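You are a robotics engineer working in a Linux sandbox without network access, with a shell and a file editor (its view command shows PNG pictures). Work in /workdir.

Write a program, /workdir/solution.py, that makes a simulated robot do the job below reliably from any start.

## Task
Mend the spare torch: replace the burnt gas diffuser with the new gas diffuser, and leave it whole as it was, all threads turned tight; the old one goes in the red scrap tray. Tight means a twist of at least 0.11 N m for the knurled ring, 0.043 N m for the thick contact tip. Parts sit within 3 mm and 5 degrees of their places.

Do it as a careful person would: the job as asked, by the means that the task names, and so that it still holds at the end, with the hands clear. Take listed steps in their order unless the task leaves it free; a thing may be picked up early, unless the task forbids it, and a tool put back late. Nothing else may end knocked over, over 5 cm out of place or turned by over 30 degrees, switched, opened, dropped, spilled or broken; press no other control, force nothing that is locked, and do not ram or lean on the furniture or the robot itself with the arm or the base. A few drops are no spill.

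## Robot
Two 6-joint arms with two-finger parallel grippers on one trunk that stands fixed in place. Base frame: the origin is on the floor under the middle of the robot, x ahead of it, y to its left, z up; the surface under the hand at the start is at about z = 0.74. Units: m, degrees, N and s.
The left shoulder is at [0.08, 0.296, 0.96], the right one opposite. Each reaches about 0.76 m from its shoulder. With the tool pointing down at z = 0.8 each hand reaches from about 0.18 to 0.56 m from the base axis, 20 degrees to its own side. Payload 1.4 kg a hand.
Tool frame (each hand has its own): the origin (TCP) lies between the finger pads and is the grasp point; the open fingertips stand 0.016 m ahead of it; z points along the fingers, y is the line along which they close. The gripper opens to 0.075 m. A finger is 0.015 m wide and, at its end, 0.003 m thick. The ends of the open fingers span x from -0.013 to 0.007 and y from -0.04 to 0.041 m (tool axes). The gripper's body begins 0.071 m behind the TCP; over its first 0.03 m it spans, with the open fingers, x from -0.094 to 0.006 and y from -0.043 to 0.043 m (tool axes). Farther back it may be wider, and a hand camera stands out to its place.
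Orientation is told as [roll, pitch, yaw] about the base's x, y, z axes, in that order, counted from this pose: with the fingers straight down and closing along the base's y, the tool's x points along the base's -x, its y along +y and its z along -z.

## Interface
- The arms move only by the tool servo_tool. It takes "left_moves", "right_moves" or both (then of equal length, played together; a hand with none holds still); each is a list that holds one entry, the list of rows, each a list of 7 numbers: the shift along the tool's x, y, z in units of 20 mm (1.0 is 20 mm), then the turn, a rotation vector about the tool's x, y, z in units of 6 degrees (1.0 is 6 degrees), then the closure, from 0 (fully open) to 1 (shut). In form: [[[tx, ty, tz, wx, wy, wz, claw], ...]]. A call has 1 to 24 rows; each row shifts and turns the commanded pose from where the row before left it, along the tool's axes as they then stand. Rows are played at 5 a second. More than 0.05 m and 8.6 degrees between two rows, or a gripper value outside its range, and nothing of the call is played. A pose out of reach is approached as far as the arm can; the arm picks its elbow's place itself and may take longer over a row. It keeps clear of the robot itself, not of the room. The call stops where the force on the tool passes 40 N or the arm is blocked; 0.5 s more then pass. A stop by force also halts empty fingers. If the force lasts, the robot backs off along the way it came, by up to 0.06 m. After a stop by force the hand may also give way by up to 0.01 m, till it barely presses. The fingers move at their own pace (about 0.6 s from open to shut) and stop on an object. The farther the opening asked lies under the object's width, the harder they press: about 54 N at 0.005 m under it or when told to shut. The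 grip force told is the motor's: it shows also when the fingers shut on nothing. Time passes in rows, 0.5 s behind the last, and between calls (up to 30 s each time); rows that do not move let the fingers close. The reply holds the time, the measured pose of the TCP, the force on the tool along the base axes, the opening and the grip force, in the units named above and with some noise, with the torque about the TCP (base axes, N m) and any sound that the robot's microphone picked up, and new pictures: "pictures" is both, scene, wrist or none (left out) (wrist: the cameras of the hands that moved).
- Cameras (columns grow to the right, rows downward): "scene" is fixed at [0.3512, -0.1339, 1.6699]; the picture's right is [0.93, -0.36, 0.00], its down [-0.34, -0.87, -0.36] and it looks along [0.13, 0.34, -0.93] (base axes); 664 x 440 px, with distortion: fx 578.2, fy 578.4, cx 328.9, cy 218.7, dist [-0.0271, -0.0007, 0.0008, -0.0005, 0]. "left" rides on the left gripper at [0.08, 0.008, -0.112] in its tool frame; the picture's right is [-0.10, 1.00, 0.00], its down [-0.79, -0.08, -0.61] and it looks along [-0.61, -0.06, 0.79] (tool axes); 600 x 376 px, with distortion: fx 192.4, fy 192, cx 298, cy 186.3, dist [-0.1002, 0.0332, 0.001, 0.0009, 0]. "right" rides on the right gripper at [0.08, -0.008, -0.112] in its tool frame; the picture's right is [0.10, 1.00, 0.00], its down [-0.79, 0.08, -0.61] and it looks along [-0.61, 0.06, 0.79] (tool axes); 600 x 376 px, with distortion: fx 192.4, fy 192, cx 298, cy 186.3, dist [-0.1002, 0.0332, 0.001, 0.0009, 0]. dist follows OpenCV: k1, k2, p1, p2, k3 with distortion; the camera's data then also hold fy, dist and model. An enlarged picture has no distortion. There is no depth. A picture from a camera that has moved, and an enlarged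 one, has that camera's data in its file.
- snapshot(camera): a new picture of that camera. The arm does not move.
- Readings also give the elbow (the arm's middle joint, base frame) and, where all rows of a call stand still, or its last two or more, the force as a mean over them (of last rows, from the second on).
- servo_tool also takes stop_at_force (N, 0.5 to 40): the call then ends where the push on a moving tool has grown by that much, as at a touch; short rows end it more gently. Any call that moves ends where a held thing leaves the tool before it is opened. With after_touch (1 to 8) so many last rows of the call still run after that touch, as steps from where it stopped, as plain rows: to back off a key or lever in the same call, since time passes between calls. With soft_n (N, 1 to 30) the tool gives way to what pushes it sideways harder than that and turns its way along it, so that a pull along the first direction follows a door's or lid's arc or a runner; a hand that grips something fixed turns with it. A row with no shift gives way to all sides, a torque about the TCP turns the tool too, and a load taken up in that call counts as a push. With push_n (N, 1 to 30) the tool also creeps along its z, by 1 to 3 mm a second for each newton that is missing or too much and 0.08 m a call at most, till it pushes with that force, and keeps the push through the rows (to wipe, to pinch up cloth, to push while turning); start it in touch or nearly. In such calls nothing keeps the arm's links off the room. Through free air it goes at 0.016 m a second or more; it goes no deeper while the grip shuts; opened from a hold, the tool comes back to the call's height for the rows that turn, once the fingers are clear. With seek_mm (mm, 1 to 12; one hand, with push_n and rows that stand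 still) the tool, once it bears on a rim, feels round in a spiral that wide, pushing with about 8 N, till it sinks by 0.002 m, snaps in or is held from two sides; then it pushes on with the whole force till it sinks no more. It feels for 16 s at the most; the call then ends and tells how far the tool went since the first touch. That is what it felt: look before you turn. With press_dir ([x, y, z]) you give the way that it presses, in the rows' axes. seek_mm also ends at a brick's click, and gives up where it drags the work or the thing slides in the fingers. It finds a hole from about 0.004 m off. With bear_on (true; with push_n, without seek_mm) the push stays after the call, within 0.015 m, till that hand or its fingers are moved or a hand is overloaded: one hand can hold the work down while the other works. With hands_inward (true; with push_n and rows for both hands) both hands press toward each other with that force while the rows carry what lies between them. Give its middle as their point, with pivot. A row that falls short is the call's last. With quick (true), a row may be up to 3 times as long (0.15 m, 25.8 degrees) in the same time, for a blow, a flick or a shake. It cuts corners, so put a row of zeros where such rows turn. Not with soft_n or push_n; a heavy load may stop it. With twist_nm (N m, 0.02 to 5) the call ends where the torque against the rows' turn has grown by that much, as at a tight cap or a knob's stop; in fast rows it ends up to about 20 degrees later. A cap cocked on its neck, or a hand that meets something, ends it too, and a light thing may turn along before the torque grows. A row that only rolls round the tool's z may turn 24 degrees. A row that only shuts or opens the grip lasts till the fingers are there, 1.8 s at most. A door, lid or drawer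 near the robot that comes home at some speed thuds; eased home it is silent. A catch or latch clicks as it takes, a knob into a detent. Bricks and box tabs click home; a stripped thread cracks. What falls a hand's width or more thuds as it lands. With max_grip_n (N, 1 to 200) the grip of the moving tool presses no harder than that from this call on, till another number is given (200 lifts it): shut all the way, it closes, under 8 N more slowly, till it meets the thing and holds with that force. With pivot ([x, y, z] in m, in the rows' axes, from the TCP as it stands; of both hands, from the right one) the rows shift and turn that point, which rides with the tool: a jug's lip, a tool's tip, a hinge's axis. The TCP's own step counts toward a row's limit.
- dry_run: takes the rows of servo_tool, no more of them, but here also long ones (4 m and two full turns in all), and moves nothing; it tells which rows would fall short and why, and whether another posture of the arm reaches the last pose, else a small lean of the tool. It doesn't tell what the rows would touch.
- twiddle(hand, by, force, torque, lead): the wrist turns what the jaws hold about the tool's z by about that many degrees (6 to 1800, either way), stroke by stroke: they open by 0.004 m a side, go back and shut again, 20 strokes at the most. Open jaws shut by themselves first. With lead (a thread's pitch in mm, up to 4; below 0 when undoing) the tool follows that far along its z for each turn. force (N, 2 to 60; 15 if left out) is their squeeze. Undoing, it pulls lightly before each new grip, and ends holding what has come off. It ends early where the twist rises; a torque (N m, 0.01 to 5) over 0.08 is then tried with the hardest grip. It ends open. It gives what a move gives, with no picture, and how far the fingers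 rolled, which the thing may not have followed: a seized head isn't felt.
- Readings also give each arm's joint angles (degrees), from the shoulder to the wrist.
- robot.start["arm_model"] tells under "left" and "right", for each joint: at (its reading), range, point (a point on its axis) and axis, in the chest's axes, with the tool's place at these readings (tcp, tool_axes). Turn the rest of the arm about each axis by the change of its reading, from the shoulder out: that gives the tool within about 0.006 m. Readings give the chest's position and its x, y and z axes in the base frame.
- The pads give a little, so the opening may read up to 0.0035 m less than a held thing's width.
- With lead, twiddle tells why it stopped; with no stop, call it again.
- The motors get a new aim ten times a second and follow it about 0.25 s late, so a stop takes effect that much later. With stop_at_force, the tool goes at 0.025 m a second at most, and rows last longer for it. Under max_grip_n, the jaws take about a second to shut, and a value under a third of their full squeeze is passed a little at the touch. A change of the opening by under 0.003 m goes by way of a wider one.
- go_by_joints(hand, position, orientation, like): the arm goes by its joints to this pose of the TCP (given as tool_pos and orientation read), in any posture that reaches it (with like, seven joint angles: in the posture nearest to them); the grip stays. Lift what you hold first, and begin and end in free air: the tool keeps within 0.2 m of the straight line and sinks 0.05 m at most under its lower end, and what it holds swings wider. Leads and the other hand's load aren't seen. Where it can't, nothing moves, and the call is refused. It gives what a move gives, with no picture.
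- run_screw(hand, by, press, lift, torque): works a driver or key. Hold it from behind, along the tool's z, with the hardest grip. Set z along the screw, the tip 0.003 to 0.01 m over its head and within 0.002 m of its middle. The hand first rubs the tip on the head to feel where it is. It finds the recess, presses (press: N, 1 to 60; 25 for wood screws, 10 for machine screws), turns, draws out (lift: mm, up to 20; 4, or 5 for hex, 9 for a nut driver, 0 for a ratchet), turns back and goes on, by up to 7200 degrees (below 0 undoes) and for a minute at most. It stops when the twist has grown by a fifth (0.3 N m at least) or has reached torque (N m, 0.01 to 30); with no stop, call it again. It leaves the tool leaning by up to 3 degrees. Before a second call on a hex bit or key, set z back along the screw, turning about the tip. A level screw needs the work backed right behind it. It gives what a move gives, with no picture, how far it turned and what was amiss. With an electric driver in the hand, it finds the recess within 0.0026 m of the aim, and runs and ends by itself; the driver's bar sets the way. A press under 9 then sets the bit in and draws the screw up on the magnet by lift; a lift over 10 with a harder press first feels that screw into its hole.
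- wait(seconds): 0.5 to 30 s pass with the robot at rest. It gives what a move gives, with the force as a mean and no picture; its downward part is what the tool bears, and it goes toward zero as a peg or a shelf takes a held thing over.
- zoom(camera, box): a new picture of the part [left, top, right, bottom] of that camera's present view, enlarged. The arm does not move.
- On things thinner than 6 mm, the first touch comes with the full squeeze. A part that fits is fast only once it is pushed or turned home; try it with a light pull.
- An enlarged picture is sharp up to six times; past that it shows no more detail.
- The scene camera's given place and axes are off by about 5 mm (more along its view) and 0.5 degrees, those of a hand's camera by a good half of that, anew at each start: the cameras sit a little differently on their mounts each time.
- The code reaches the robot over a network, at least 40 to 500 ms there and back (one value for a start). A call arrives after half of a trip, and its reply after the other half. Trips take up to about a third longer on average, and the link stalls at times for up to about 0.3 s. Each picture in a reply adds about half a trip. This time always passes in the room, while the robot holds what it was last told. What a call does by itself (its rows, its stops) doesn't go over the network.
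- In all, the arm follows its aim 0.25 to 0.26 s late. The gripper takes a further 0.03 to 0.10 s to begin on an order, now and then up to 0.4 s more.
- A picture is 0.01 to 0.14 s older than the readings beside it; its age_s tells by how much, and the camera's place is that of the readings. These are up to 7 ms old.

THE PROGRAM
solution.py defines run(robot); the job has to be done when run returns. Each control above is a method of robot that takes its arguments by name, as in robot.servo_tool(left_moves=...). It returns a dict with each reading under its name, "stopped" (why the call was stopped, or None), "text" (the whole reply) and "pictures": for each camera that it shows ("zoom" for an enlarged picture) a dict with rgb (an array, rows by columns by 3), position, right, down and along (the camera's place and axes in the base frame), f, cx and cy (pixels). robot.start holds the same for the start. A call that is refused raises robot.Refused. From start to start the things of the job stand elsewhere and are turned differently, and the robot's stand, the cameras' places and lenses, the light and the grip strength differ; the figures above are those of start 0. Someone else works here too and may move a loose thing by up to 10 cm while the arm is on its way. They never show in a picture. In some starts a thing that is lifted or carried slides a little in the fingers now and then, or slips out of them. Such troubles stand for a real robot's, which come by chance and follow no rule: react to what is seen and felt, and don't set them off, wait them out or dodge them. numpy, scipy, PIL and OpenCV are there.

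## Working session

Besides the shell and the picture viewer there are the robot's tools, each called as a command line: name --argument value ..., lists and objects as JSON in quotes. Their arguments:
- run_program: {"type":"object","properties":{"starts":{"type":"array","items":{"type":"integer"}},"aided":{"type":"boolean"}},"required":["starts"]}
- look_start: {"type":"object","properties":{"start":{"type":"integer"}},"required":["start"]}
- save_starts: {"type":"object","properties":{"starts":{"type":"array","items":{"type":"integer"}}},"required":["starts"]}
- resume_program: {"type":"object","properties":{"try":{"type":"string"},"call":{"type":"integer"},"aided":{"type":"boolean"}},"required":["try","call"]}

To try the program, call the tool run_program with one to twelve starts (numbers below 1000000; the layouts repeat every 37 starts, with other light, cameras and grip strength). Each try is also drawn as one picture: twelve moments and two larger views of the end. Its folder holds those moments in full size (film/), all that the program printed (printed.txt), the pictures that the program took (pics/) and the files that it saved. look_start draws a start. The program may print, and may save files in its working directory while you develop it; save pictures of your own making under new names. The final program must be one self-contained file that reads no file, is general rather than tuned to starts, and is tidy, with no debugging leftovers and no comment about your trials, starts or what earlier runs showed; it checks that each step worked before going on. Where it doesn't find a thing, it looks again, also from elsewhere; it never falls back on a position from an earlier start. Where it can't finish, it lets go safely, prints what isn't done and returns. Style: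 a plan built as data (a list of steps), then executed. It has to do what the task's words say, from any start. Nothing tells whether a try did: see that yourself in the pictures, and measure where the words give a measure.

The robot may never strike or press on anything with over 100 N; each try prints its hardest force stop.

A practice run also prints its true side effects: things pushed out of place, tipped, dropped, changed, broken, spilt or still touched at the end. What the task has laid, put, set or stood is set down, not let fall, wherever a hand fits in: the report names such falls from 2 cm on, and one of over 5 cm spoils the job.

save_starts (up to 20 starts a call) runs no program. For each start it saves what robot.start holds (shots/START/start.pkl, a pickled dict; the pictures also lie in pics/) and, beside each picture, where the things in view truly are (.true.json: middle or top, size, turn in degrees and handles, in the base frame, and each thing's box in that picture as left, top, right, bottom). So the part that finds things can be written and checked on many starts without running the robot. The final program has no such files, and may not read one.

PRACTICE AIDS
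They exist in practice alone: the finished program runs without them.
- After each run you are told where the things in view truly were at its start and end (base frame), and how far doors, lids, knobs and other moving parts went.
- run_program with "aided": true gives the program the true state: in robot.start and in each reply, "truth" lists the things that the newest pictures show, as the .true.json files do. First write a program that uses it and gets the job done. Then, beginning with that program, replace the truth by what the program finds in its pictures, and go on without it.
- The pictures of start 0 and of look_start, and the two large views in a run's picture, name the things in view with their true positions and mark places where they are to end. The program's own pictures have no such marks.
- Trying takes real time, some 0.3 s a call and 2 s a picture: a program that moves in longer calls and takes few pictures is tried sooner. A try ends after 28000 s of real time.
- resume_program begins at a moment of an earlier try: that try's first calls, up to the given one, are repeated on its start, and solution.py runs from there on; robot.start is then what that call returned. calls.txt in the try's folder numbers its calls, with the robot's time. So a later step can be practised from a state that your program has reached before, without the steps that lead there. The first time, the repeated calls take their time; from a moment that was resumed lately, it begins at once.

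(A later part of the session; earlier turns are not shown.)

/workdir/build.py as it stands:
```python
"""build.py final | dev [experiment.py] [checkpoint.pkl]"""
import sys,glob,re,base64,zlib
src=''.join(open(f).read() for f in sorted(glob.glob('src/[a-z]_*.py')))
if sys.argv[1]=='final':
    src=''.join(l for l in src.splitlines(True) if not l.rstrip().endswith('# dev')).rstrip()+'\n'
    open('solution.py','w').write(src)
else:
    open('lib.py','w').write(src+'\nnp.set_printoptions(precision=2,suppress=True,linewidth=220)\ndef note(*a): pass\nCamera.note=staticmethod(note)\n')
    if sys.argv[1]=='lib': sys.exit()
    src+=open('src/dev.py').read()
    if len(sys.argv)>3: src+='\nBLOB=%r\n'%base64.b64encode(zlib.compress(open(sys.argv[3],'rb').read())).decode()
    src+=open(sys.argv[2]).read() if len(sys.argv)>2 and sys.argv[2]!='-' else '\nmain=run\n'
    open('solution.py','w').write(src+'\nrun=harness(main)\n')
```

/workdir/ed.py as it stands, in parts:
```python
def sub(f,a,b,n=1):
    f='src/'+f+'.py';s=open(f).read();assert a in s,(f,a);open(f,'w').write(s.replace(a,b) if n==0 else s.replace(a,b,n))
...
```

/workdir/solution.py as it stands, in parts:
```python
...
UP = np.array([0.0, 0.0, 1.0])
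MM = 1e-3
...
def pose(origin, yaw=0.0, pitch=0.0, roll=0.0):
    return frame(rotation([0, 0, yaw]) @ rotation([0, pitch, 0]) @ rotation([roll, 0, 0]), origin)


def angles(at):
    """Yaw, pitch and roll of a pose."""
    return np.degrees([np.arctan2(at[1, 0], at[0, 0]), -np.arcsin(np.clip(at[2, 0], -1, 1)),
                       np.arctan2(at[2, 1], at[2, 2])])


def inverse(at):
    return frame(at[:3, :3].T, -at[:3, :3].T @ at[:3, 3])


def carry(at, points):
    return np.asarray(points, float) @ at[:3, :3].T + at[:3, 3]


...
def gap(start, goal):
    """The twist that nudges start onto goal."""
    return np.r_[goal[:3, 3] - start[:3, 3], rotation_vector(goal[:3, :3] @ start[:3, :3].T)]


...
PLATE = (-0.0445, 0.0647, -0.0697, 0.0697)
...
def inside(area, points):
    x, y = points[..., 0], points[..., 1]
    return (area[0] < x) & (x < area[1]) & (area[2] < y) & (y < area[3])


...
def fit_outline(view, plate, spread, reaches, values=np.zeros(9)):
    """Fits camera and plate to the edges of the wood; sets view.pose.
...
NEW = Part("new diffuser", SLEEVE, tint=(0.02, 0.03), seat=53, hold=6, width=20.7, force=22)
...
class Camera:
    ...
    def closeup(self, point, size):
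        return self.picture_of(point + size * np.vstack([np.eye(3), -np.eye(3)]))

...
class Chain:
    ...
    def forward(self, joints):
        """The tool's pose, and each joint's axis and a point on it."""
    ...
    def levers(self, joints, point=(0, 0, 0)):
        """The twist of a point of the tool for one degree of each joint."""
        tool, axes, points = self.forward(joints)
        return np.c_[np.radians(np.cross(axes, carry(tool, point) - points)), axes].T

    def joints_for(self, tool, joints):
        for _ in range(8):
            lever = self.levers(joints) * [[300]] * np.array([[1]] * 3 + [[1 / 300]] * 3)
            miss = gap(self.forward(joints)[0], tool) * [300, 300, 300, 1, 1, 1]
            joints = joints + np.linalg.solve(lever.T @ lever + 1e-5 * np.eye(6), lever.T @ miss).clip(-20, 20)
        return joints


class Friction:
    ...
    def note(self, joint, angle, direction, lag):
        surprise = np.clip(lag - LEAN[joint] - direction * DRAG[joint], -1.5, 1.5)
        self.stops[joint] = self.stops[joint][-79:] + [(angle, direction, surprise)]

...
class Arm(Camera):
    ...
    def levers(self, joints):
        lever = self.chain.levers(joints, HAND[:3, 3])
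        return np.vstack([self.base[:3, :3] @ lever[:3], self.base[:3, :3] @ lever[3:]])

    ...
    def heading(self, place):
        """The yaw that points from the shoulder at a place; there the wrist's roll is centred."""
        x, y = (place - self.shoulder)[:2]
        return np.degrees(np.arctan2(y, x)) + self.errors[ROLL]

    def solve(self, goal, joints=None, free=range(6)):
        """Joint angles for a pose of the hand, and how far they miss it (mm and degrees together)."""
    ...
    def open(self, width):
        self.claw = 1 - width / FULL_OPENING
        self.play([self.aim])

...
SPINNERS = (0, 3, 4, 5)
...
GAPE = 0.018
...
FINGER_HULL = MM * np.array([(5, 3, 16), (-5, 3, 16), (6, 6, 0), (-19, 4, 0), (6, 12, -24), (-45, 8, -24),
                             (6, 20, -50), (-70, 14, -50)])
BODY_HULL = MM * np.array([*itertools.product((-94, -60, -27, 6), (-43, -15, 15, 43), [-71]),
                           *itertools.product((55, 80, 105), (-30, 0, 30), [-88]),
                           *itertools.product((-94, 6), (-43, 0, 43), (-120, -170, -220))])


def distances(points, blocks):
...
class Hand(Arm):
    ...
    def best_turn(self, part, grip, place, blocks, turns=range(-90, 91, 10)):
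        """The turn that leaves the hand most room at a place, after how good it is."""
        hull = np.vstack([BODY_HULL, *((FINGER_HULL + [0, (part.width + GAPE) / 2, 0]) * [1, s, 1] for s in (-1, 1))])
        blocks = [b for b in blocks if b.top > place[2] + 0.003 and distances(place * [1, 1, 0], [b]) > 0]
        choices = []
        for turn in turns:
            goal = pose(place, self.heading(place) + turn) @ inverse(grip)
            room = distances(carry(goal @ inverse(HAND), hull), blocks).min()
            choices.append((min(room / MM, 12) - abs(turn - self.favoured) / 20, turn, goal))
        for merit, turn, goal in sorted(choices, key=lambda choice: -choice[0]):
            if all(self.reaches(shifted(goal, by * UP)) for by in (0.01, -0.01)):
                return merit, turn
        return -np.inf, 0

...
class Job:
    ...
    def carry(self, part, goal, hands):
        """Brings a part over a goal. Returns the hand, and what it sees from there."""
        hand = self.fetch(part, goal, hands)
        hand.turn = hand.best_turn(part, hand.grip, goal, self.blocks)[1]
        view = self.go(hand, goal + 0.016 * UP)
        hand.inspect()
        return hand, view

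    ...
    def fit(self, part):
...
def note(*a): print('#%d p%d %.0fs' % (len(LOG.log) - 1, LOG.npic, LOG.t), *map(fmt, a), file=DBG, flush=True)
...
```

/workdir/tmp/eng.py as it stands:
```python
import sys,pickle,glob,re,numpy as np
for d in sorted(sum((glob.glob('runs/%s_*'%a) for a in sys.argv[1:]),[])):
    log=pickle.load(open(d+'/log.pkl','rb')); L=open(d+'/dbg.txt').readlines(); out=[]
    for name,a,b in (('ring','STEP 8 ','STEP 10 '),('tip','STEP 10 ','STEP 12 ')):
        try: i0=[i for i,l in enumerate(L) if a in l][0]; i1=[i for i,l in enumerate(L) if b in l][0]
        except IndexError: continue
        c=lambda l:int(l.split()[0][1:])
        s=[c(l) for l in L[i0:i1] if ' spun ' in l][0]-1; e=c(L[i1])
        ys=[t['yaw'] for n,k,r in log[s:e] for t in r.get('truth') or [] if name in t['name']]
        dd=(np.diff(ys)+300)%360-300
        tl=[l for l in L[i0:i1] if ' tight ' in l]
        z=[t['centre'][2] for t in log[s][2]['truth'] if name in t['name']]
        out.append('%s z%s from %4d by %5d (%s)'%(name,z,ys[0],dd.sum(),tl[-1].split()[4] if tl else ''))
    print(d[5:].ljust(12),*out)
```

```bash
cd /workdir && cat rv.py; ls runs | tail -14; grep -n "TROUBLE\|spot\|make_out" runs/025_start48/dbg.txt | cut -c1-220 | head -30; sed -n '/STEP 1 /,/STEP 2 /p' runs/025_start46/dbg.txt | grep -v "locate\|settle" | cut -c1-230 | head -40
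```

```text
"""offline helpers: views of a run"""
import glob,json,pickle,numpy as np,cv2
from PIL import Image
import lib
from lib import *
def load(f):
    p=json.load(open(f[:-4]+'.json'));p['rgb']=np.array(Image.open(f).convert('RGB'));return p
class Run:
    def __init__(s,name):
        s.dir=sorted(glob.glob('runs/%s*'%name),key=len)[0]
        s.files=sorted((f for f in glob.glob(s.dir+'/pics/*.png') if '/000_' not in f),key=lambda f:int(f.split('/')[-1].split('_')[0]))
        s.log=pickle.load(open(s.dir+'/log.pkl','rb'));n=sum(len(r['pictures']) for _,_,r in s.log[1:]);s.files=s.files[len(s.files)-n:]
        s.meta={n:(p,d) for n,p,d in pickle.load(open(s.dir+'/views.pkl','rb'))}
    def view(s,n):
        v=View(load(s.files[n-1]))
        if n in s.meta: v.pose,v.d=s.meta[n]; v.hand=v.pose@inverse(v.d['mount'])@HAND if 'mount' in v.d else None
        return v
def draw(v,pts=(),sc=1.5,col=(0,255,0),im=None,r=.7):
    if im is None: im=cv2.resize(v.rgb.clip(0,255).astype(np.uint8),None,fx=sc,fy=sc,interpolation=cv2.INTER_CUBIC)
    for p in np.reshape(pts,(-1,2)):
        if abs(p).max()<5000: cv2.circle(im,tuple(int(x) for x in ((p+.5)*sc-.5)*16),int(16*r),col,-1,cv2.LINE_AA,4)
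    return im
def sheet(ims,cols,out='tmp/m.png',labels=None):
    h=max(i.shape[0] for i in ims);w=max(i.shape[1] for i in ims);rows=-(-len(ims)//cols)
    M=np.zeros((rows*h,cols*w,3),np.uint8)
    for k,i in enumerate(ims):
        i=np.ascontiguousarray(i)
        if labels: cv2.putText(i,str(labels[k]),(3,14),cv2.FONT_HERSHEY_SIMPLEX,.45,(255,255,0),1,cv2.LINE_AA)
        M[k//cols*h:k//cols*h+i.shape[0],k%cols*w:k%cols*w+i.shape[1]]=i
    Image.fromarray(M).save(out)
def gam(im,g=.7): return (255*(im/255.)**g).astype(np.uint8)
if __name__=='__main__':
    import sys
    R=Run(sys.argv[1]);cols=int(sys.argv[2]);sc=float(sys.argv[3]);ns=[int(a) for a in sys.argv[4:]]
    sheet([gam(draw(R.view(n),sc=sc),.8) for n in ns],cols,labels=ns)
024_start46
024_start48
025_start18
025_start37
025_start38
025_start39
025_start41
025_start42
025_start43
025_start44
025_start45
025_start46
025_start47
025_start48
5:#8 p4 5s make_out scene new diffuser [6. -94. 0.] [3.91 -95.37 11. ] [-0. 0. 1.] 0.862
33:#50 p19 73s spot left nozzle [-109.45 259.36 -10. ] [-110.26 259.97 -9.99 0.02 -0.02] 0.732
97:#134 p40 218s spot left contact tip [-16.5 135.6 4. ] [-16.71 136.22 4.01 -0. 0. ] 0.7
144:#198 p56 325s spot left knurled ring [-96.13 139.66 -10. ] [-95.46 139.49 -10. -0.02 -0. ] 0.754
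175:#239 p69 391s spot left new diffuser [3.91 -95.37 0. ] [4.18 -94.44 0.01 0. 0. ] 0.665
198:#268 p80 431s spot left new diffuser [-0.71 1.29 53. ] [-0.66 1.55 53.68 -0.03 -0.01] 0.719
203:#274 p82 440s spot left knurled ring [-95.46 139.49 -10. ] [-95.46 139.49 -10. -0. 0. ] 0
204:#274 p82 440s TROUBLE m(STEM_TOP), [self.main]) File "solution.py", line 1477, in fetch self.take(hand, part, grip, hand.best_turn(part, grip, places[0], self.blocks)[1]) ~~~~~~~~~^^^^^^^^^^^^^^^^^^^^^^^^^^^^^^^^^^^^
206:#279 p84 447s make_out scene knurled ring [-95.46 139.49 -10. ] [-95.46 139.49 -4. ] [0. 0. 1.] 0
207:#280 p85 447s make_out scene knurled ring [4.5 -94.5 0. ] [9.62 -84.24 19.23] [-0.06 1. 0.02] 0.19
208:#281 p86 447s make_out scene knurled ring [4.5 -94.5 0. ] [-8.04 -78.86 6. ] [-0. -0. 1.] 0.153
209:#282 p87 447s make_out scene knurled ring [-96. 220.5 -10. ] [-96.84 220.19 -4. ] [0. -0. 1.] 0.817
213:#288 p89 463s spot left knurled ring [-96.84 220.19 -10. ] [-91.84 227.97 -10. -0. 0. ] 0.069
214:#288 p89 463s TROUBLE m(STEM_TOP), [self.main]) File "solution.py", line 1477, in fetch self.take(hand, part, grip, hand.best_turn(part, grip, places[0], self.blocks)[1]) ~~~~~~~~~^^^^^^^^^^^^^^^^^^^^^^^^^^^^^^^^^^^^
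216:#293 p91 470s make_out scene knurled ring [-96.84 220.19 -10. ] [-96.79 220.24 -4. ] [-0. -0. 1.] 0.798
220:#299 p93 481s spot left knurled ring [-96.79 220.24 -10. ] [-97.02 219.87 -9.98 0.01 0.02] 0.761
334:#428 p113 661s spot left contact tip [-16.71 136.22 4.01] [-16.85 135.83 4.01 -0. 0.01] 0.611
479:#591 p136 896s spot left nozzle [-110.26 259.97 -9.99] [-110.51 260.2 -9.98 0. -0.01] 0.732
531:#645 p157 975s spot left nozzle [-0.97 1.29 38. ] [-0.74 1.2 40.55 -0. 0.01] 0.55
#8 p4 6s STEP 1 pull the nozzle off
#8 p4 6s fetch left nozzle 10.4 [0. 8. 0.]
#12 p5 21s mount [2.09 -2.36 0.59 0.01 0.17 -0.03]
#20 p8 38s errors [-0.01 -0.3 -0.22 -2.38 2.52 -0.19 0. 1.27 -0.15 3.85 9.92 -0. -0.01 0. -0. -0.02 0.03 0.05 -0. 0.01 0. -0.06 -0.53 -0.23 -0. -0. -0.03]
#25 p10 44s on_stem left nozzle [-0.85 1.28 39.56] 0.618 0.999
#29 p12 51s approached 1.15 [-0.4 0.5 38. ] [0.8 0.7 69.2 -18.8 -8.2 0.1] foot [0.95 0.69 39.15] [-1.7 0.2 0.5] -0.03 46 0.1
#32 p13 55s grasped [0.9 0.7 68.9 -18.8 -8.2 0.1] foot [-0.4 0.5 38. ] [0.1 0.1 -0.2] 0 27.9 33.6
#33 p13 61s !! servo_tool None ['heard: pop']
#34 p13 63s slid [-0.52 0.85 139. ] [-2.3 1.5 161.8 -18.9 -6.9 -0. ] foot [-4.35 1.47 130.95] [0.4 0.1 -3.2] 0.01 22.1 29.2
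#35 p14 63s TROUBLE ) File "solution.py", line 1478, in fetch self.lift(hand) ~~~~~~~~~^^^^^^ File "solution.py", line 1465, in lift hand.inspect() ~~~~~~~~~~~~^^ File "solution.py", line 1170, in inspect self.feel() ~~~~~~~~~^^ F
#42 p15 72s plate [4.5 3.7 0. ] [0.34 -0.68 0. ] [206 115]
#43 p16 72s on_stem scene nozzle [1.91 -1.45 39.28] 0.477 0.904
#43 p16 72s tray [-50.4 -211.2 56. 46. 28. 26.57] False
#43 p16 72s fetch left nozzle 10.4 [0. 8. 0.]
#49 p18 82s on_stem left nozzle [-1.22 1.93 40.71] 0.444 1
#54 p20 92s approached 1.15 [-0.31 1.1 38. ] [-0.9 1.6 67.8 -18.5 -7.8 -0.1] foot [-1.01 1.55 37.82] [-2.1 0.6 0.7] 0.04 45.9 0.1
#57 p21 96s grasped [-0.6 2. 67.6 -18.5 -7.8 -0.1] foot [-0.31 1.1 38. ] [0.4 0.2 0.1] -0.03 28 33.5
#59 p21 104s slid [-0.54 1.52 139. ] [-6. 2.7 159. -18.7 -6.1 -0.1] foot [-6.57 2.17 129.45] [0.4 0. -2.9] -0.01 28 33.8
#61 p23 104s inspect nozzle [-3.5 -0.7 -29.4 0. 7.8 0.1] [-2.6 -0.1 -29.3 -0. 2.2 -0.3] 0.392 [-14.4 0. -74.5 -0. 12.5 -0. ] 0.385
#67 p25 115s inspect nozzle [-2.6 -0.1 -29.3 -0. 2.2 -0.3] [-6.6 0.2 -29.3 -0. 2.8 -0.3] 0.401 [2.5 -0.3 -24.4 -0. 2.7 -0.4] 0.499
#68 p25 119s slid [-110. 260. -8.] [-113.3 258.1 15.7 23. -2.4 0.4] foot [-110.05 259.28 -8.55] [0. 0.2 0.2] -0.03 28 33.2
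#69 p25 121s slid [-110. 260. -12.21] [-113.6 258.2 11.8 23. -2.1 0.3] foot [-110.41 259.33 -12.53] [-0.5 0.4 2.2] 0.02 28 34
#70 p25 123s slid [-110. 260. -15.87] [-113.5 258.6 11.9 23.1 -2.2 0.3] foot [-110.3 259.75 -12.37] [-1. 0.1 6.9] 0.04 28 33.3
#75 p27 129s spot left nozzle [-110.3 259.75 -10. ] [-114.73 258.69 -10.01 -0.03 0.02] 0.7
#75 p27 129s CHECKPOINT s2 call 76
#75 p27 129s STEP 2 unscrew the contact tip
```

```bash
cd /workdir && python3 build.py lib && python3 rv.py 025_start48 4 0.6 88 89 92 93 && cp tmp/m.png tmp/m1.png && python3 rv.py 025_start46 4 0.6 14 23 25 27
```

```text
(no output)
```

View /workdir/tmp/m1.png

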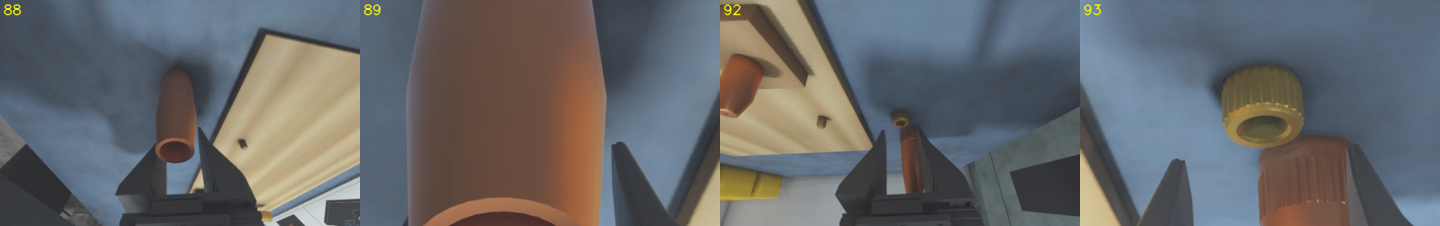

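View /workdir/tmp/m.png

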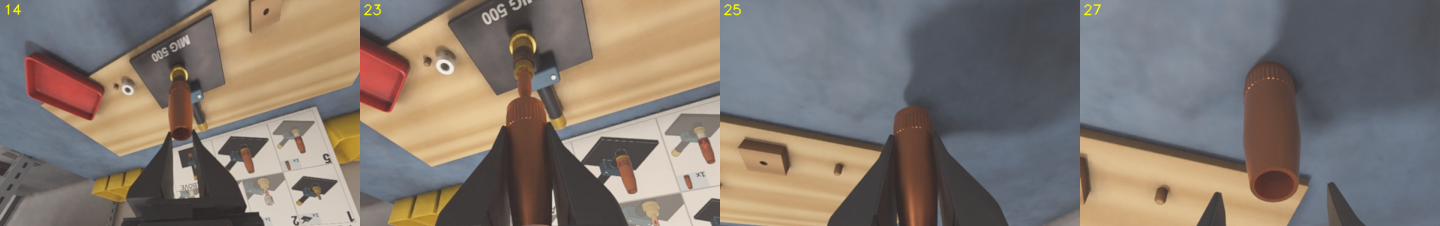

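```bash
cd /workdir && cp -r src src_025 && cat ed.py chk.py && python3 - <<'E'
from ed import *
sub('e_hand','''                           *itertools.product((-94, 6), (-43, 0, 43), (-120, -170, -220))])
''','''                           *itertools.product((-94, 6), (-43, 0, 43), (-120, -170, -220))])
LINE_OF_SIGHT = MM * np.linspace((20, 0, -16), (60, 0, -80), 5)
''')
sub('e_hand','''        """The turn that leaves the hand most room at a place, after how good it is."""
        hull = np.vstack([BODY_HULL, *((FINGER_HULL + [0, (part.width + GAPE) / 2, 0]) * [1, s, 1] for s in (-1, 1))])
''','''        """The turn that leaves the hand and its camera's sight most room at a place, after how good it is."""
        finger = FINGER_HULL + [0, (part.width + GAPE) / 2, 0]
        hull = np.vstack([BODY_HULL, LINE_OF_SIGHT, finger, finger * [1, -1, 1]])
''')
E
python3 build.py final && python3 chk.py && awk 'length>120{print FILENAME":"FNR": "$0}' solution.py
```

```text
def sub(f,a,b,n=1):
    f='src/'+f+'.py';s=open(f).read();assert a in s,(f,a);open(f,'w').write(s.replace(a,b) if n==0 else s.replace(a,b,n))
def cut(f,a,b,new):
    """replace from a up to (not including) b"""
    f='src/'+f+'.py';s=open(f).read();i=s.index(a);j=s.index(b,i+1) if b else len(s);open(f,'w').write(s[:i]+new+s[j:])
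"""poor man's pyflakes: undefined globals, shadowed globals, unused things"""
import ast,sys,builtins,symtable,re
src=open(sys.argv[1] if len(sys.argv)>1 else 'solution.py').read()
top=symtable.symtable(src,'s','exec')
G={s.get_name() for s in top.get_symbols() if s.is_assigned() or s.is_imported() or s.is_namespace()}
def walk(t,path):
    for s in t.get_symbols():
        n=s.get_name()
        if s.is_global() and s.is_referenced() and n not in G and not hasattr(builtins,n): print('undefined',path,n)
        if t.get_type()=='function' and s.is_local() and n in G: print('shadows',path,n)
        if t.get_type()=='function' and s.is_local() and not s.is_referenced() and n not in('_','self') and not n.startswith('.') and not any(n in [x.get_name() for x in c.get_symbols()] for c in t.get_children()): print('unused local',path,n)
    for c in t.get_children(): walk(c,path+'.'+c.get_name())
walk(top,'')
for n in sorted(G|set(re.findall(r'def (\w+)',src))|set(re.findall(r'self\.(\w+)',src))):
    if len(re.findall(r'\b%s\b'%n,src))<2 and n!='run': print('unused',n)
for i,l in enumerate(src.split('\n')):
    if len(l)>120: print('long',i+1,len(l))
unused local .slopes step
unused local .slopes here
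unused local .outline z
unused local .outline to_wood
unused local .fit_fingers opening
unused local .fit_fingers model
unused local .solid_edges a
unused local .Overview.__init__ values
unused local .Overview.__init__ counts
unused local .Overview.find_plate counts
unused local .Arm.follow times
unused local .Arm.locate ways
long 490 121
long 581 127
long 593 125
long 790 126
long 936 122
long 1162 123
long 1235 122
solution.py:490:             odd = (paleness * 1.0 - cv2.medianBlur(paleness, 61)) * (1 - inside(PLATE, floor) / 2 if part is NEW else -1)
solution.py:581:         values, _, counts = fit_outline(view, np.zeros(3), np.diag([0.01] * 3 + [0.7] * 3 + [0.002, 0.002, 1]) ** 2, (6, 3, 2))
solution.py:593:         values, _, counts = fit_outline(view, plate, np.diag([0.003] * 3 + [0.1] * 3 + [0.006, 0.006, 3]) ** 2, (9, 5, 3, 2))
solution.py:790:         aims = [aim for a, b in zip([self.aim, *aims], aims) for aim in np.linspace(a, b, int(abs(b - a).sum() / 24) + 2)[1:]]
solution.py:936:         values, covariance, counts = fit_outline(view, self.plate, spread, (3, 2), max(fits, key=lambda f: f[2].sum())[0])
solution.py:1162:         view = self.closeup(carry(self.hand @ before, UP * (part.height - travel) / 2), (part.height + travel) / 2 + 0.008)
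solution.py:1235:             path.append(self.solve(pose(middle, self.heading(middle) + between) @ inverse(offset), path[-1], SPINNERS)[0])
```

```bash
cd /workdir && python3 - <<'E'
from ed import *
sub('c_parts','''            odd = (paleness * 1.0 - cv2.medianBlur(paleness, 61)) * (1 - inside(PLATE, floor) / 2 if part is NEW else -1)
''','''            paler = paleness * 1.0 - cv2.medianBlur(paleness, 61)
            odd = paler * (1 - inside(PLATE, floor) / 2) if part is NEW else -paler
''')
sub('c_parts','''        values, _, counts = fit_outline(view, np.zeros(3), np.diag([0.01] * 3 + [0.7] * 3 + [0.002, 0.002, 1]) ** 2, (6, 3, 2))
        self.note("overview", fit, self.bench[:3, 3], angles(self.bench), counts, values)  # dev
''','''        fit_outline(view, np.zeros(3), np.diag([0.01] * 3 + [0.7] * 3 + [0.002, 0.002, 1]) ** 2, (6, 3, 2))
        self.note("overview", fit, self.bench[:3, 3], angles(self.bench))  # dev
''')
sub('c_parts','''        values, _, counts = fit_outline(view, plate, np.diag([0.003] * 3 + [0.1] * 3 + [0.006, 0.006, 3]) ** 2, (9, 5, 3, 2))
        self.note("plate", plate * [1e3, 1e3, 1], (plate + values[6:]) * [1e3, 1e3, 1], counts)  # dev
''','''        spread = np.diag([0.003] * 3 + [0.1] * 3 + [0.006, 0.006, 3]) ** 2
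        values = fit_outline(view, plate, spread, (9, 5, 3, 2))[0]
        self.note("plate", plate * [1e3, 1e3, 1], (plate + values[6:]) * [1e3, 1e3, 1])  # dev
''')
sub('d_arm','''        aims = [aim for a, b in zip([self.aim, *aims], aims) for aim in np.linspace(a, b, int(abs(b - a).sum() / 24) + 2)[1:]]
''','''        aims = [aim for a, b in zip([self.aim, *aims], aims)
                for aim in np.linspace(a, b, int(abs(b - a).sum() / 24) + 2)[1:]]
''')
sub('d_arm','''        values, covariance, counts = fit_outline(view, self.plate, spread, (3, 2), max(fits, key=lambda f: f[2].sum())[0])
''','''        values = max(fits, key=lambda fit: fit[2].sum())[0]
        values, covariance, counts = fit_outline(view, self.plate, spread, (3, 2), values)
''')
sub('d_arm','''        for _ in range(8):
            lever = self.levers(joints) * [[300]] * np.array([[1]] * 3 + [[1 / 300]] * 3)
            miss = gap(self.forward(joints)[0], tool) * [300, 300, 300, 1, 1, 1]
''','''        scale = np.array([300, 300, 300, 1, 1, 1])
        for _ in range(8):
            lever = self.levers(joints) * scale[:, None]
            miss = gap(self.forward(joints)[0], tool) * scale
''')
sub('e_hand','''        view = self.closeup(carry(self.hand @ before, UP * (part.height - travel) / 2), (part.height + travel) / 2 + 0.008)
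''','''        middle = carry(self.hand @ before, UP * (part.height - travel) / 2)
        view = self.closeup(middle, (part.height + travel) / 2 + 0.008)
''')
sub('e_hand','''            path.append(self.solve(pose(middle, self.heading(middle) + between) @ inverse(offset), path[-1], SPINNERS)[0])
''','''            goal = pose(middle, self.heading(middle) + between) @ inverse(offset)
            path.append(self.solve(goal, path[-1], SPINNERS)[0])
''')
E
python3 - <<'E'
import re
s=open('/workdir/build.py').read()
s=s.replace("    open('solution.py','w').write(src)\n","    src=re.sub(r'\\n+(# -{20,})',r'\\n\\n\\n\\1',src)\n    open('solution.py','w').write(src)\n",1)
open('/workdir/build.py','w').write(s)
E
python3 build.py final && python3 chk.py; grep -n "note(\|tell(\|show(" solution.py; python3 build.py dev
```

```text
unused local .slopes step
unused local .slopes here
unused local .outline z
unused local .outline to_wood
unused local .fit_fingers opening
unused local .fit_fingers model
unused local .solid_edges a
unused local .Arm.follow times
unused local .Arm.locate ways
673:    def note(self, joint, angle, direction, lag):
844:            self.friction.note(j, self.joints[j], way[j], self.aim[j] - self.joints[j])
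```

run_program --starts '[49,50,51,52,53,54,55,56,40,74,75,76]' --aided true

```text
start 49: the program ran to its end; ended at 1009 s after 598 calls; force stops 0; side effects: none; picture: runs/026_start49/film.png
truly, at the start (base frame, m): new gas diffuser middle [0.493, -0.019, 0.761], turned 60.0 degrees; thick contact tip middle [0.452, 0.1, 0.852], turned -90.0 degrees; copper nozzle middle [0.452, 0.1, 0.831], turned -90.0 degrees; scrap top [0.379, -0.104, 0.752], turned 122.0 degrees; red scrap tray middle [0.378, -0.104, 0.76], turned 122.0 degrees; spare torch neck middle [0.505, 0.1, 0.795], turned -90.0 degrees; torch parts board middle [0.52, 0.1, 0.751], turned -90.0 degrees
truly, at the end (base frame, m): thick contact tip middle [0.452, 0.1, 0.852], turned -32.0 degrees; copper nozzle middle [0.452, 0.1, 0.831], turned -91.0 degrees; burnt gas diffuser middle [0.373, -0.101, 0.762], turned -115.0 degrees; scrap top [0.377, -0.104, 0.751], turned 122.0 degrees
The torch is mended.

start 50: the program ran to its end; ended at 1052 s after 607 calls; force stops 0; side effects: none; picture: runs/026_start50/film.png
truly, at the start (base frame, m): new gas diffuser middle [0.497, -0.1, 0.761], turned -148.0 degrees; thick contact tip middle [0.452, 0.1, 0.852], turned -90.0 degrees; copper nozzle middle [0.452, 0.1, 0.831], turned -90.0 degrees; scrap top [0.416, -0.121, 0.754], turned -80.0 degrees; red scrap tray middle [0.416, -0.121, 0.762], turned -80.0 degrees; spare torch neck middle [0.505, 0.1, 0.795], turned -90.0 degrees; torch parts board middle [0.52, 0.1, 0.751], turned -90.0 degrees
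truly, at the end (base frame, m): new gas diffuser middle [0.452, 0.1, 0.814], turned -140.0 degrees; thick contact tip middle [0.452, 0.1, 0.852], turned -33.0 degrees; copper nozzle middle [0.452, 0.1, 0.831], turned -84.0 degrees; burnt gas diffuser middle [0.415, -0.125, 0.765], turned -119.0 degrees; scrap top [0.416, -0.121, 0.754], turned -80.0 degrees
The torch is mended.

start 51: the program ran to its end; ended at 912 s after 596 calls; force stops 0; side effects: none; picture: runs/026_start51/film.png
truly, at the start (base frame, m): new gas diffuser middle [0.376, 0.049, 0.751], turned 22.0 degrees; thick contact tip middle [0.452, 0.1, 0.852], turned -90.0 degrees; copper nozzle middle [0.452, 0.1, 0.831], turned -90.0 degrees; scrap top [0.386, -0.062, 0.752], turned 133.0 degrees; red scrap tray middle [0.385, -0.062, 0.761], turned 133.0 degrees; spare torch neck middle [0.505, 0.1, 0.795], turned -90.0 degrees; torch parts board middle [0.52, 0.1, 0.751], turned -90.0 degrees
truly, at the end (base frame, m): new gas diffuser middle [0.452, 0.101, 0.814], turned 4.0 degrees; thick contact tip middle [0.451, 0.1, 0.852], turned -30.0 degrees; copper nozzle middle [0.451, 0.101, 0.832], turned -92.0 degrees; burnt gas diffuser middle [0.379, -0.061, 0.763], turned -109.0 degrees; scrap top [0.384, -0.062, 0.752], turned 133.0 degrees
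Could not pull the nozzle off yet: the nozzle has slid in the fingers.
The torch is mended.

start 52: the program ran to its end; ended at 880 s after 592 calls; force stops 0; side effects: none; picture: runs/026_start52/film.png
truly, at the start (base frame, m): new gas diffuser middle [0.418, 0.226, 0.751], turned -128.0 degrees; thick contact tip middle [0.502, 0.2, 0.852], turned -90.0 degrees; copper nozzle middle [0.502, 0.2, 0.831], turned -90.0 degrees; scrap top [0.51, -0.035, 0.754], turned -90.0 degrees; red scrap tray middle [0.51, -0.035, 0.762], turned -90.0 degrees; spare torch neck middle [0.555, 0.2, 0.795], turned -90.0 degrees; torch parts board middle [0.57, 0.2, 0.751], turned -90.0 degrees
truly, at the end (base frame, m): new gas diffuser middle [0.502, 0.199, 0.814], turned -129.0 degrees; thick contact tip middle [0.502, 0.2, 0.852], turned -25.0 degrees; copper nozzle middle [0.501, 0.2, 0.831], turned -90.0 degrees; burnt gas diffuser middle [0.507, -0.039, 0.765], turned -114.0 degrees; scrap top [0.51, -0.035, 0.754], turned -90.0 degrees
The torch is mended.

start 53: the program ran to its end; ended at 1267 s after 748 calls; force stops 0; side effects: none; picture: runs/026_start53/film.png
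truly, at the start (base frame, m): new gas diffuser middle [0.502, 0.045, 0.761], turned 158.0 degrees; thick contact tip middle [0.452, 0.15, 0.852], turned -90.0 degrees; copper nozzle middle [0.452, 0.15, 0.831], turned -90.0 degrees; scrap top [0.382, -0.059, 0.752], turned -3.0 degrees; red scrap tray middle [0.381, -0.059, 0.76], turned -3.0 degrees; spare torch neck middle [0.505, 0.15, 0.795], turned -90.0 degrees; torch parts board middle [0.52, 0.15, 0.751], turned -90.0 degrees
truly, at the end (base frame, m): thick contact tip middle [0.452, 0.15, 0.852], turned 171.0 degrees; copper nozzle middle [0.452, 0.15, 0.831], turned -91.0 degrees; burnt gas diffuser middle [0.373, -0.058, 0.761], turned -118.0 degrees; scrap top [0.38, -0.059, 0.751], turned -2.0 degrees
Could not slide the new diffuser on yet: the new diffuser is not where it was.
Could not slide the new diffuser on yet: the new diffuser does not go into its place.
The torch is mended.

start 54: the program ran to its end; ended at 887 s after 599 calls; force stops 0; side effects: none; picture: runs/026_start54/film.png
truly, at the start (base frame, m): new gas diffuser middle [0.42, 0.173, 0.751], turned -28.0 degrees; thick contact tip middle [0.502, 0.2, 0.852], turned -90.0 degrees; copper nozzle middle [0.502, 0.2, 0.831], turned -90.0 degrees; scrap top [0.523, -0.009, 0.754], turned -20.0 degrees; spare torch neck middle [0.555, 0.2, 0.795], turned -90.0 degrees; red scrap tray middle [0.523, -0.009, 0.762], turned -20.0 degrees; torch parts board middle [0.57, 0.2, 0.751], turned -90.0 degrees
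truly, at the end (base frame, m): new gas diffuser middle [0.502, 0.199, 0.814], turned -25.0 degrees; thick contact tip middle [0.502, 0.2, 0.852], turned -24.0 degrees; copper nozzle middle [0.503, 0.2, 0.831], turned -87.0 degrees; burnt gas diffuser middle [0.549, -0.033, 0.764], turned -130.0 degrees; scrap top [0.523, -0.009, 0.754], turned -20.0 degrees
The torch is mended.

start 55: the program ran to its end; ended at 989 s after 595 calls; force stops 0; side effects: none; picture: runs/026_start55/film.png
truly, at the start (base frame, m): new gas diffuser middle [0.347, 0.042, 0.751], turned 158.0 degrees; thick contact tip middle [0.452, 0.1, 0.852], turned -90.0 degrees; copper nozzle middle [0.452, 0.1, 0.831], turned -90.0 degrees; scrap top [0.463, -0.091, 0.754], turned -111.0 degrees; red scrap tray middle [0.463, -0.091, 0.762], turned -111.0 degrees; spare torch neck middle [0.505, 0.1, 0.795], turned -90.0 degrees; torch parts board middle [0.52, 0.1, 0.751], turned -90.0 degrees
truly, at the end (base frame, m): new gas diffuser middle [0.451, 0.1, 0.814], turned 173.0 degrees; thick contact tip middle [0.451, 0.1, 0.852], turned -34.0 degrees; copper nozzle middle [0.451, 0.1, 0.831], turned -91.0 degrees; burnt gas diffuser middle [0.465, -0.095, 0.765], turned -108.0 degrees; scrap top [0.463, -0.091, 0.754], turned -111.0 degrees
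The torch is mended.

start 56: the program ran to its end; ended at 952 s after 618 calls; force stops 0; side effects: none; picture: runs/026_start56/film.png
truly, at the start (base frame, m): new gas diffuser middle [0.344, -0.063, 0.751], turned 140.0 degrees; thick contact tip middle [0.452, 0.1, 0.852], turned -90.0 degrees; copper nozzle middle [0.452, 0.1, 0.831], turned -90.0 degrees; scrap top [0.46, -0.135, 0.754], turned -90.0 degrees; spare torch neck middle [0.505, 0.1, 0.795], turned -90.0 degrees; red scrap tray middle [0.46, -0.135, 0.762], turned -90.0 degrees; torch parts board middle [0.52, 0.1, 0.751], turned -90.0 degrees
truly, at the end (base frame, m): new gas diffuser middle [0.452, 0.1, 0.814], turned 166.0 degrees; thick contact tip middle [0.452, 0.1, 0.852], turned -29.0 degrees; copper nozzle middle [0.453, 0.1, 0.831], turned -91.0 degrees; burnt gas diffuser middle [0.457, -0.136, 0.765], turned -112.0 degrees; scrap top [0.46, -0.135, 0.754], turned -90.0 degrees
The torch is mended.

start 40: the program ran to its end; ended at 900 s after 600 calls; force stops 0; side effects: none; picture: runs/026_start40/film.png
truly, at the start (base frame, m): new gas diffuser middle [0.497, -0.098, 0.761], turned 84.0 degrees; copper nozzle middle [0.452, 0.1, 0.831], turned -90.0 degrees; scrap top [0.412, -0.122, 0.754], turned -5.0 degrees; red scrap tray middle [0.412, -0.122, 0.762], turned -5.0 degrees; spare torch neck middle [0.505, 0.1, 0.795], turned -90.0 degrees; torch parts board middle [0.52, 0.1, 0.751], turned -90.0 degrees
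truly, at the end (base frame, m): new gas diffuser middle [0.452, 0.1, 0.814], turned 86.0 degrees; copper nozzle middle [0.452, 0.1, 0.831], turned -90.0 degrees; burnt gas diffuser middle [0.412, -0.13, 0.765], turned -115.0 degrees; scrap top [0.412, -0.122, 0.754], turned -5.0 degrees
Could not stand the contact tip in its holder yet: a move ended early (stopped in row 22 (left hand): the held thing left the tool; the commanded pose is now the measured one).
The torch is mended.

start 74: the program ran to its end; ended at 904 s after 603 calls; force stops 0; side effects: none; picture: runs/026_start74/film.png
truly, at the start (base frame, m): new gas diffuser middle [0.417, 0.049, 0.761], turned 120.0 degrees; thick contact tip middle [0.452, 0.2, 0.852], turned -90.0 degrees; copper nozzle middle [0.452, 0.2, 0.831], turned -90.0 degrees; scrap top [0.52, 0.057, 0.754], turned 3.0 degrees; spare torch neck middle [0.505, 0.2, 0.795], turned -90.0 degrees; torch parts board middle [0.52, 0.2, 0.751], turned -90.0 degrees; red scrap tray middle [0.52, 0.057, 0.762], turned 3.0 degrees
truly, at the end (base frame, m): new gas diffuser middle [0.451, 0.2, 0.814], turned -169.0 degrees; thick contact tip middle [0.452, 0.2, 0.852], turned -31.0 degrees; copper nozzle middle [0.452, 0.2, 0.831], turned -87.0 degrees; burnt gas diffuser middle [0.527, 0.052, 0.765], turned -104.0 degrees; scrap top [0.52, 0.057, 0.754], turned 3.0 degrees
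The torch is mended.

start 75: the program ran to its end; ended at 1057 s after 676 calls; force stops 0; side effects: none; picture: runs/026_start75/film.png
truly, at the start (base frame, m): new gas diffuser middle [0.379, 0.052, 0.751], turned 153.0 degrees; thick contact tip middle [0.452, 0.1, 0.852], turned -90.0 degrees; copper nozzle middle [0.452, 0.1, 0.831], turned -90.0 degrees; scrap top [0.46, -0.135, 0.754], turned -90.0 degrees; red scrap tray middle [0.46, -0.135, 0.762], turned -90.0 degrees; spare torch neck middle [0.505, 0.1, 0.795], turned -90.0 degrees; torch parts board middle [0.52, 0.1, 0.751], turned -90.0 degrees
truly, at the end (base frame, m): new gas diffuser middle [0.452, 0.099, 0.814], turned 125.0 degrees; thick contact tip middle [0.451, 0.1, 0.852], turned -30.0 degrees; copper nozzle middle [0.451, 0.1, 0.831], turned -90.0 degrees; burnt gas diffuser middle [0.463, -0.142, 0.765], turned -110.0 degrees; scrap top [0.46, -0.135, 0.754], turned -90.0 degrees
Could not start the knurled ring on its thread yet: the knurled ring is not where it was.
Could not start the knurled ring on its thread yet: the knurled ring is not in the fingers.
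Could not start the knurled ring on its thread yet: the knurled ring is not in the fingers.
The torch is mended.

start 76: the program ran to its end; ended at 1527 s after 849 calls; force stops 0; side effects: none; picture: runs/026_start76/film.png
truly, at the start (base frame, m): new gas diffuser middle [0.566, -0.071, 0.761], turned -139.0 degrees; thick contact tip middle [0.502, 0.05, 0.852], turned -90.0 degrees; copper nozzle middle [0.502, 0.05, 0.831], turned -90.0 degrees; scrap top [0.51, -0.185, 0.754], turned -90.0 degrees; spare torch neck middle [0.555, 0.05, 0.795], turned -90.0 degrees; red scrap tray middle [0.51, -0.185, 0.762], turned -90.0 degrees; torch parts board middle [0.57, 0.05, 0.751], turned -90.0 degrees
truly, at the end (base frame, m): thick contact tip middle [0.501, 0.051, 0.852], turned 5.0 degrees; copper nozzle middle [0.501, 0.05, 0.831], turned -90.0 degrees; burnt gas diffuser middle [0.506, -0.185, 0.765], turned -138.0 degrees; scrap top [0.509, -0.185, 0.754], turned -90.0 degrees
The torch is mended.
```

```bash
cd /workdir; python3 tmp/eng.py 026 2>&1 | cut -c1-200; python3 tmp/rel.py 026 2>&1 | cut -c1-200; grep -h " tight " runs/026_*/dbg.txt | cut -c1-150
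```

```text
026_start40  ring z[0.835] from  -73 by -1108 (-0.0556) tip z[0.856] from  -32 by -1441 (-0.00556)
026_start49  ring z[0.834] from  -76 by -1094 (-0.0167) tip z[0.856] from  -31 by -1441 (0.0111)
026_start50  ring z[0.834] from  -70 by -1095 (-0.0167) tip z[0.856] from  -32 by -1441 (-0.00556)
026_start51  ring z[0.834] from  -74 by -1096 (-0.0333) tip z[0.856] from  -28 by -1442 (-4.23e-15)
026_start52  ring z[0.834] from  -68 by -1091 (-0.0333) tip z[0.856] from  -29 by -1436 (0.0333)
026_start53  ring z[0.834] from  -72 by -1096 (-0.0222) tip z[0.856] from  172 by -1441 (-0.0167)
026_start54  ring z[0.834] from  -72 by -1091 (-0.0278) tip z[0.856] from  -32 by -1432 (0.0222)
026_start55  ring z[0.834] from  -76 by -1092 (-0.0278) tip z[0.856] from  -33 by -1441 (-0.0167)
026_start56  ring z[0.834] from  -75 by -1092 (-0.0222) tip z[0.856] from  -28 by -1441 (-0.0167)
026_start74  ring z[0.834] from  -71 by -1089 (-0.0444) tip z[0.856] from  -30 by -1441 (-0.0167)
026_start75  ring z[0.834] from  -40 by -1093 (-0.0444) tip z[0.856] from  -30 by -1440 (-4.23e-15)
026_start76  ring z[0.834] from  -53 by -1095 (-0.139) tip z[0.856] from    4 by -1439 (0.172)
026_start40 (0.598, 'nozzle') (0.643, 'new') (0.57, 'burnt') leeway 1.4 wiggles 0
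026_start49 (0.614, 'nozzle') (0.685, 'new') (0.55, 'burnt') leeway 1.4 wiggles 0
026_start50 (0.614, 'nozzle') (0.63, 'contact') (0.52, 'burnt') leeway 1.15 wiggles 3
026_start51 (0.615, 'new') (0.676, 'contact') (0.52, 'burnt') leeway 1.15 wiggles 1 #233 burnt ga [-3.  0. -1.]
026_start52 (0.701, 'nozzle') (0.729, 'nozzle') (0.59, 'burnt') leeway 1.4 wiggles 2
026_start53 (0.0595, 'new') (0.579, 'nozzle') (0.49, 'burnt') leeway 1.4 wiggles 7 #236 burnt ga [-3.  1. -1.]
026_start54 (0.66, 'nozzle') (0.712, 'nozzle') (0.54, 'burnt') leeway 1.4 wiggles 1 #227 burnt ga [ 17. -16. -10.]
026_start55 (0.598, 'nozzle') (0.627, 'contact') (0.56, 'burnt') leeway 1.4 wiggles 0
026_start56 (0.66, 'nozzle') (0.768, 'new') (0.58, 'burnt') leeway 1.4 wiggles 0
026_start74 (0.557, 'new') (0.63, 'contact') (0.52, 'burnt') leeway 1.15 wiggles 1 #226 burnt ga [ 0.  0. -6.]
026_start75 (0.00493, 'knurled') (0.61, 'nozzle') (0.61, 'burnt') leeway 1.4 wiggles 0
026_start76 (0.584, 'nozzle') (0.598, 'new') (0.56, 'burnt') leeway 1.7 wiggles 3
#390 p97 608s tight -0.0556 0.055 [0.06, 0.09, 0.09, 0.11, 0.15, 0.17, 0.22, 0.27]
#535 p119 807s tight -0.00556 0.05 [0.05, 0.06, 0.06, 0.08, 0.07, 0.12, 0.11, 0.17]
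#389 p101 679s tight -0.0167 0.055 [0.03, 0.05, 0.04, 0.15, 0.15, 0.19, 0.22, 0.27]
#530 p122 897s tight 0.0111 0.05 [0.04, 0.04, 0.07, 0.09, 0.1, 0.13, 0.12, 0.19]
#407 p109 735s tight -0.0167 0.05 [0.04, 0.03, 0.03, 0.07, 0.15, 0.12, 0.22, 0.23]
#544 p129 950s tight -0.00556 0.055 [0.04, 0.08, 0.04, 0.08, 0.08, 0.15, 0.12, 0.17]
#395 p102 631s tight -0.0333 0.055 [0.06, 0.06, 0.06, 0.08, 0.14, 0.18, 0.24, 0.3]
#535 p123 824s tight -4.23e-15 0.055 [0.05, 0.08, 0.07, 0.11, 0.14, 0.1, 0.17, 0.18]
#387 p100 598s tight -0.0333 0.055 [0.08, 0.03, 0.04, 0.11, 0.1, 0.14, 0.21, 0.24]
#528 p121 791s tight 0.0333 0.05 [0.05, 0.07, 0.05, 0.06, 0.07, 0.07, 0.16, 0.12]
#523 p150 908s tight -0.0222 0.055 [0.04, 0.04, 0.11, 0.06, 0.1, 0.16, 0.21, 0.27]
#680 p172 1156s tight -0.0167 0.05 [0.03, 0.05, 0.01, 0.07, 0.11, 0.11, 0.14, 0.23]
#385 p99 583s tight -0.0278 0.055 [0.03, 0.05, 0.08, 0.14, 0.16, 0.19, 0.24, 0.23]
#529 p120 783s tight 0.0222 0.055 [0.06, 0.07, 0.04, 0.01, 0.06, 0.11, 0.14, 0.14]
#388 p102 667s tight -0.0278 0.06 [0.1, 0.09, 0.07, 0.11, 0.12, 0.15, 0.23, 0.22]
#530 p123 883s tight -0.0167 0.055 [0.08, 0.06, 0.01, 0.07, 0.08, 0.09, 0.15, 0.17]
#394 p101 625s tight -0.0222 0.055 [0.08, 0.06, 0.06, 0.03, 0.11, 0.14, 0.19, 0.25]
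#546 p123 844s tight -0.0167 0.04 [0.05, 0.03, 0.01, 0.09, 0.1, 0.08, 0.11, 0.17]
#383 p102 594s tight -0.0444 0.06 [0.1, 0.06, 0.07, 0.05, 0.11, 0.17, 0.2, 0.25]
#532 p124 800s tight -0.0167 0.055 [0.1, 0.03, 0.05, 0.08, 0.05, 0.06, 0.11, 0.25]
#468 p122 753s tight -0.0444 0.055 [0.05, 0.02, 0.06, 0.09, 0.18, 0.19, 0.21, 0.25]
#604 p142 943s tight -4.23e-15 0.05 [0.05, 0.06, 0.08, 0.11, 0.11, 0.11, 0.11, 0.19]
#616 p152 1138s tight -0.139 0.055 [0.19, 0.19, 0.21, 0.19, 0.17, 0.08, 0.19, 0.26]
#780 p177 1412s tight 0.172 0.05 [0.04, 0.04, 0.04, 0.03, 0.03, 0.1, 0.14, 0.13]
```

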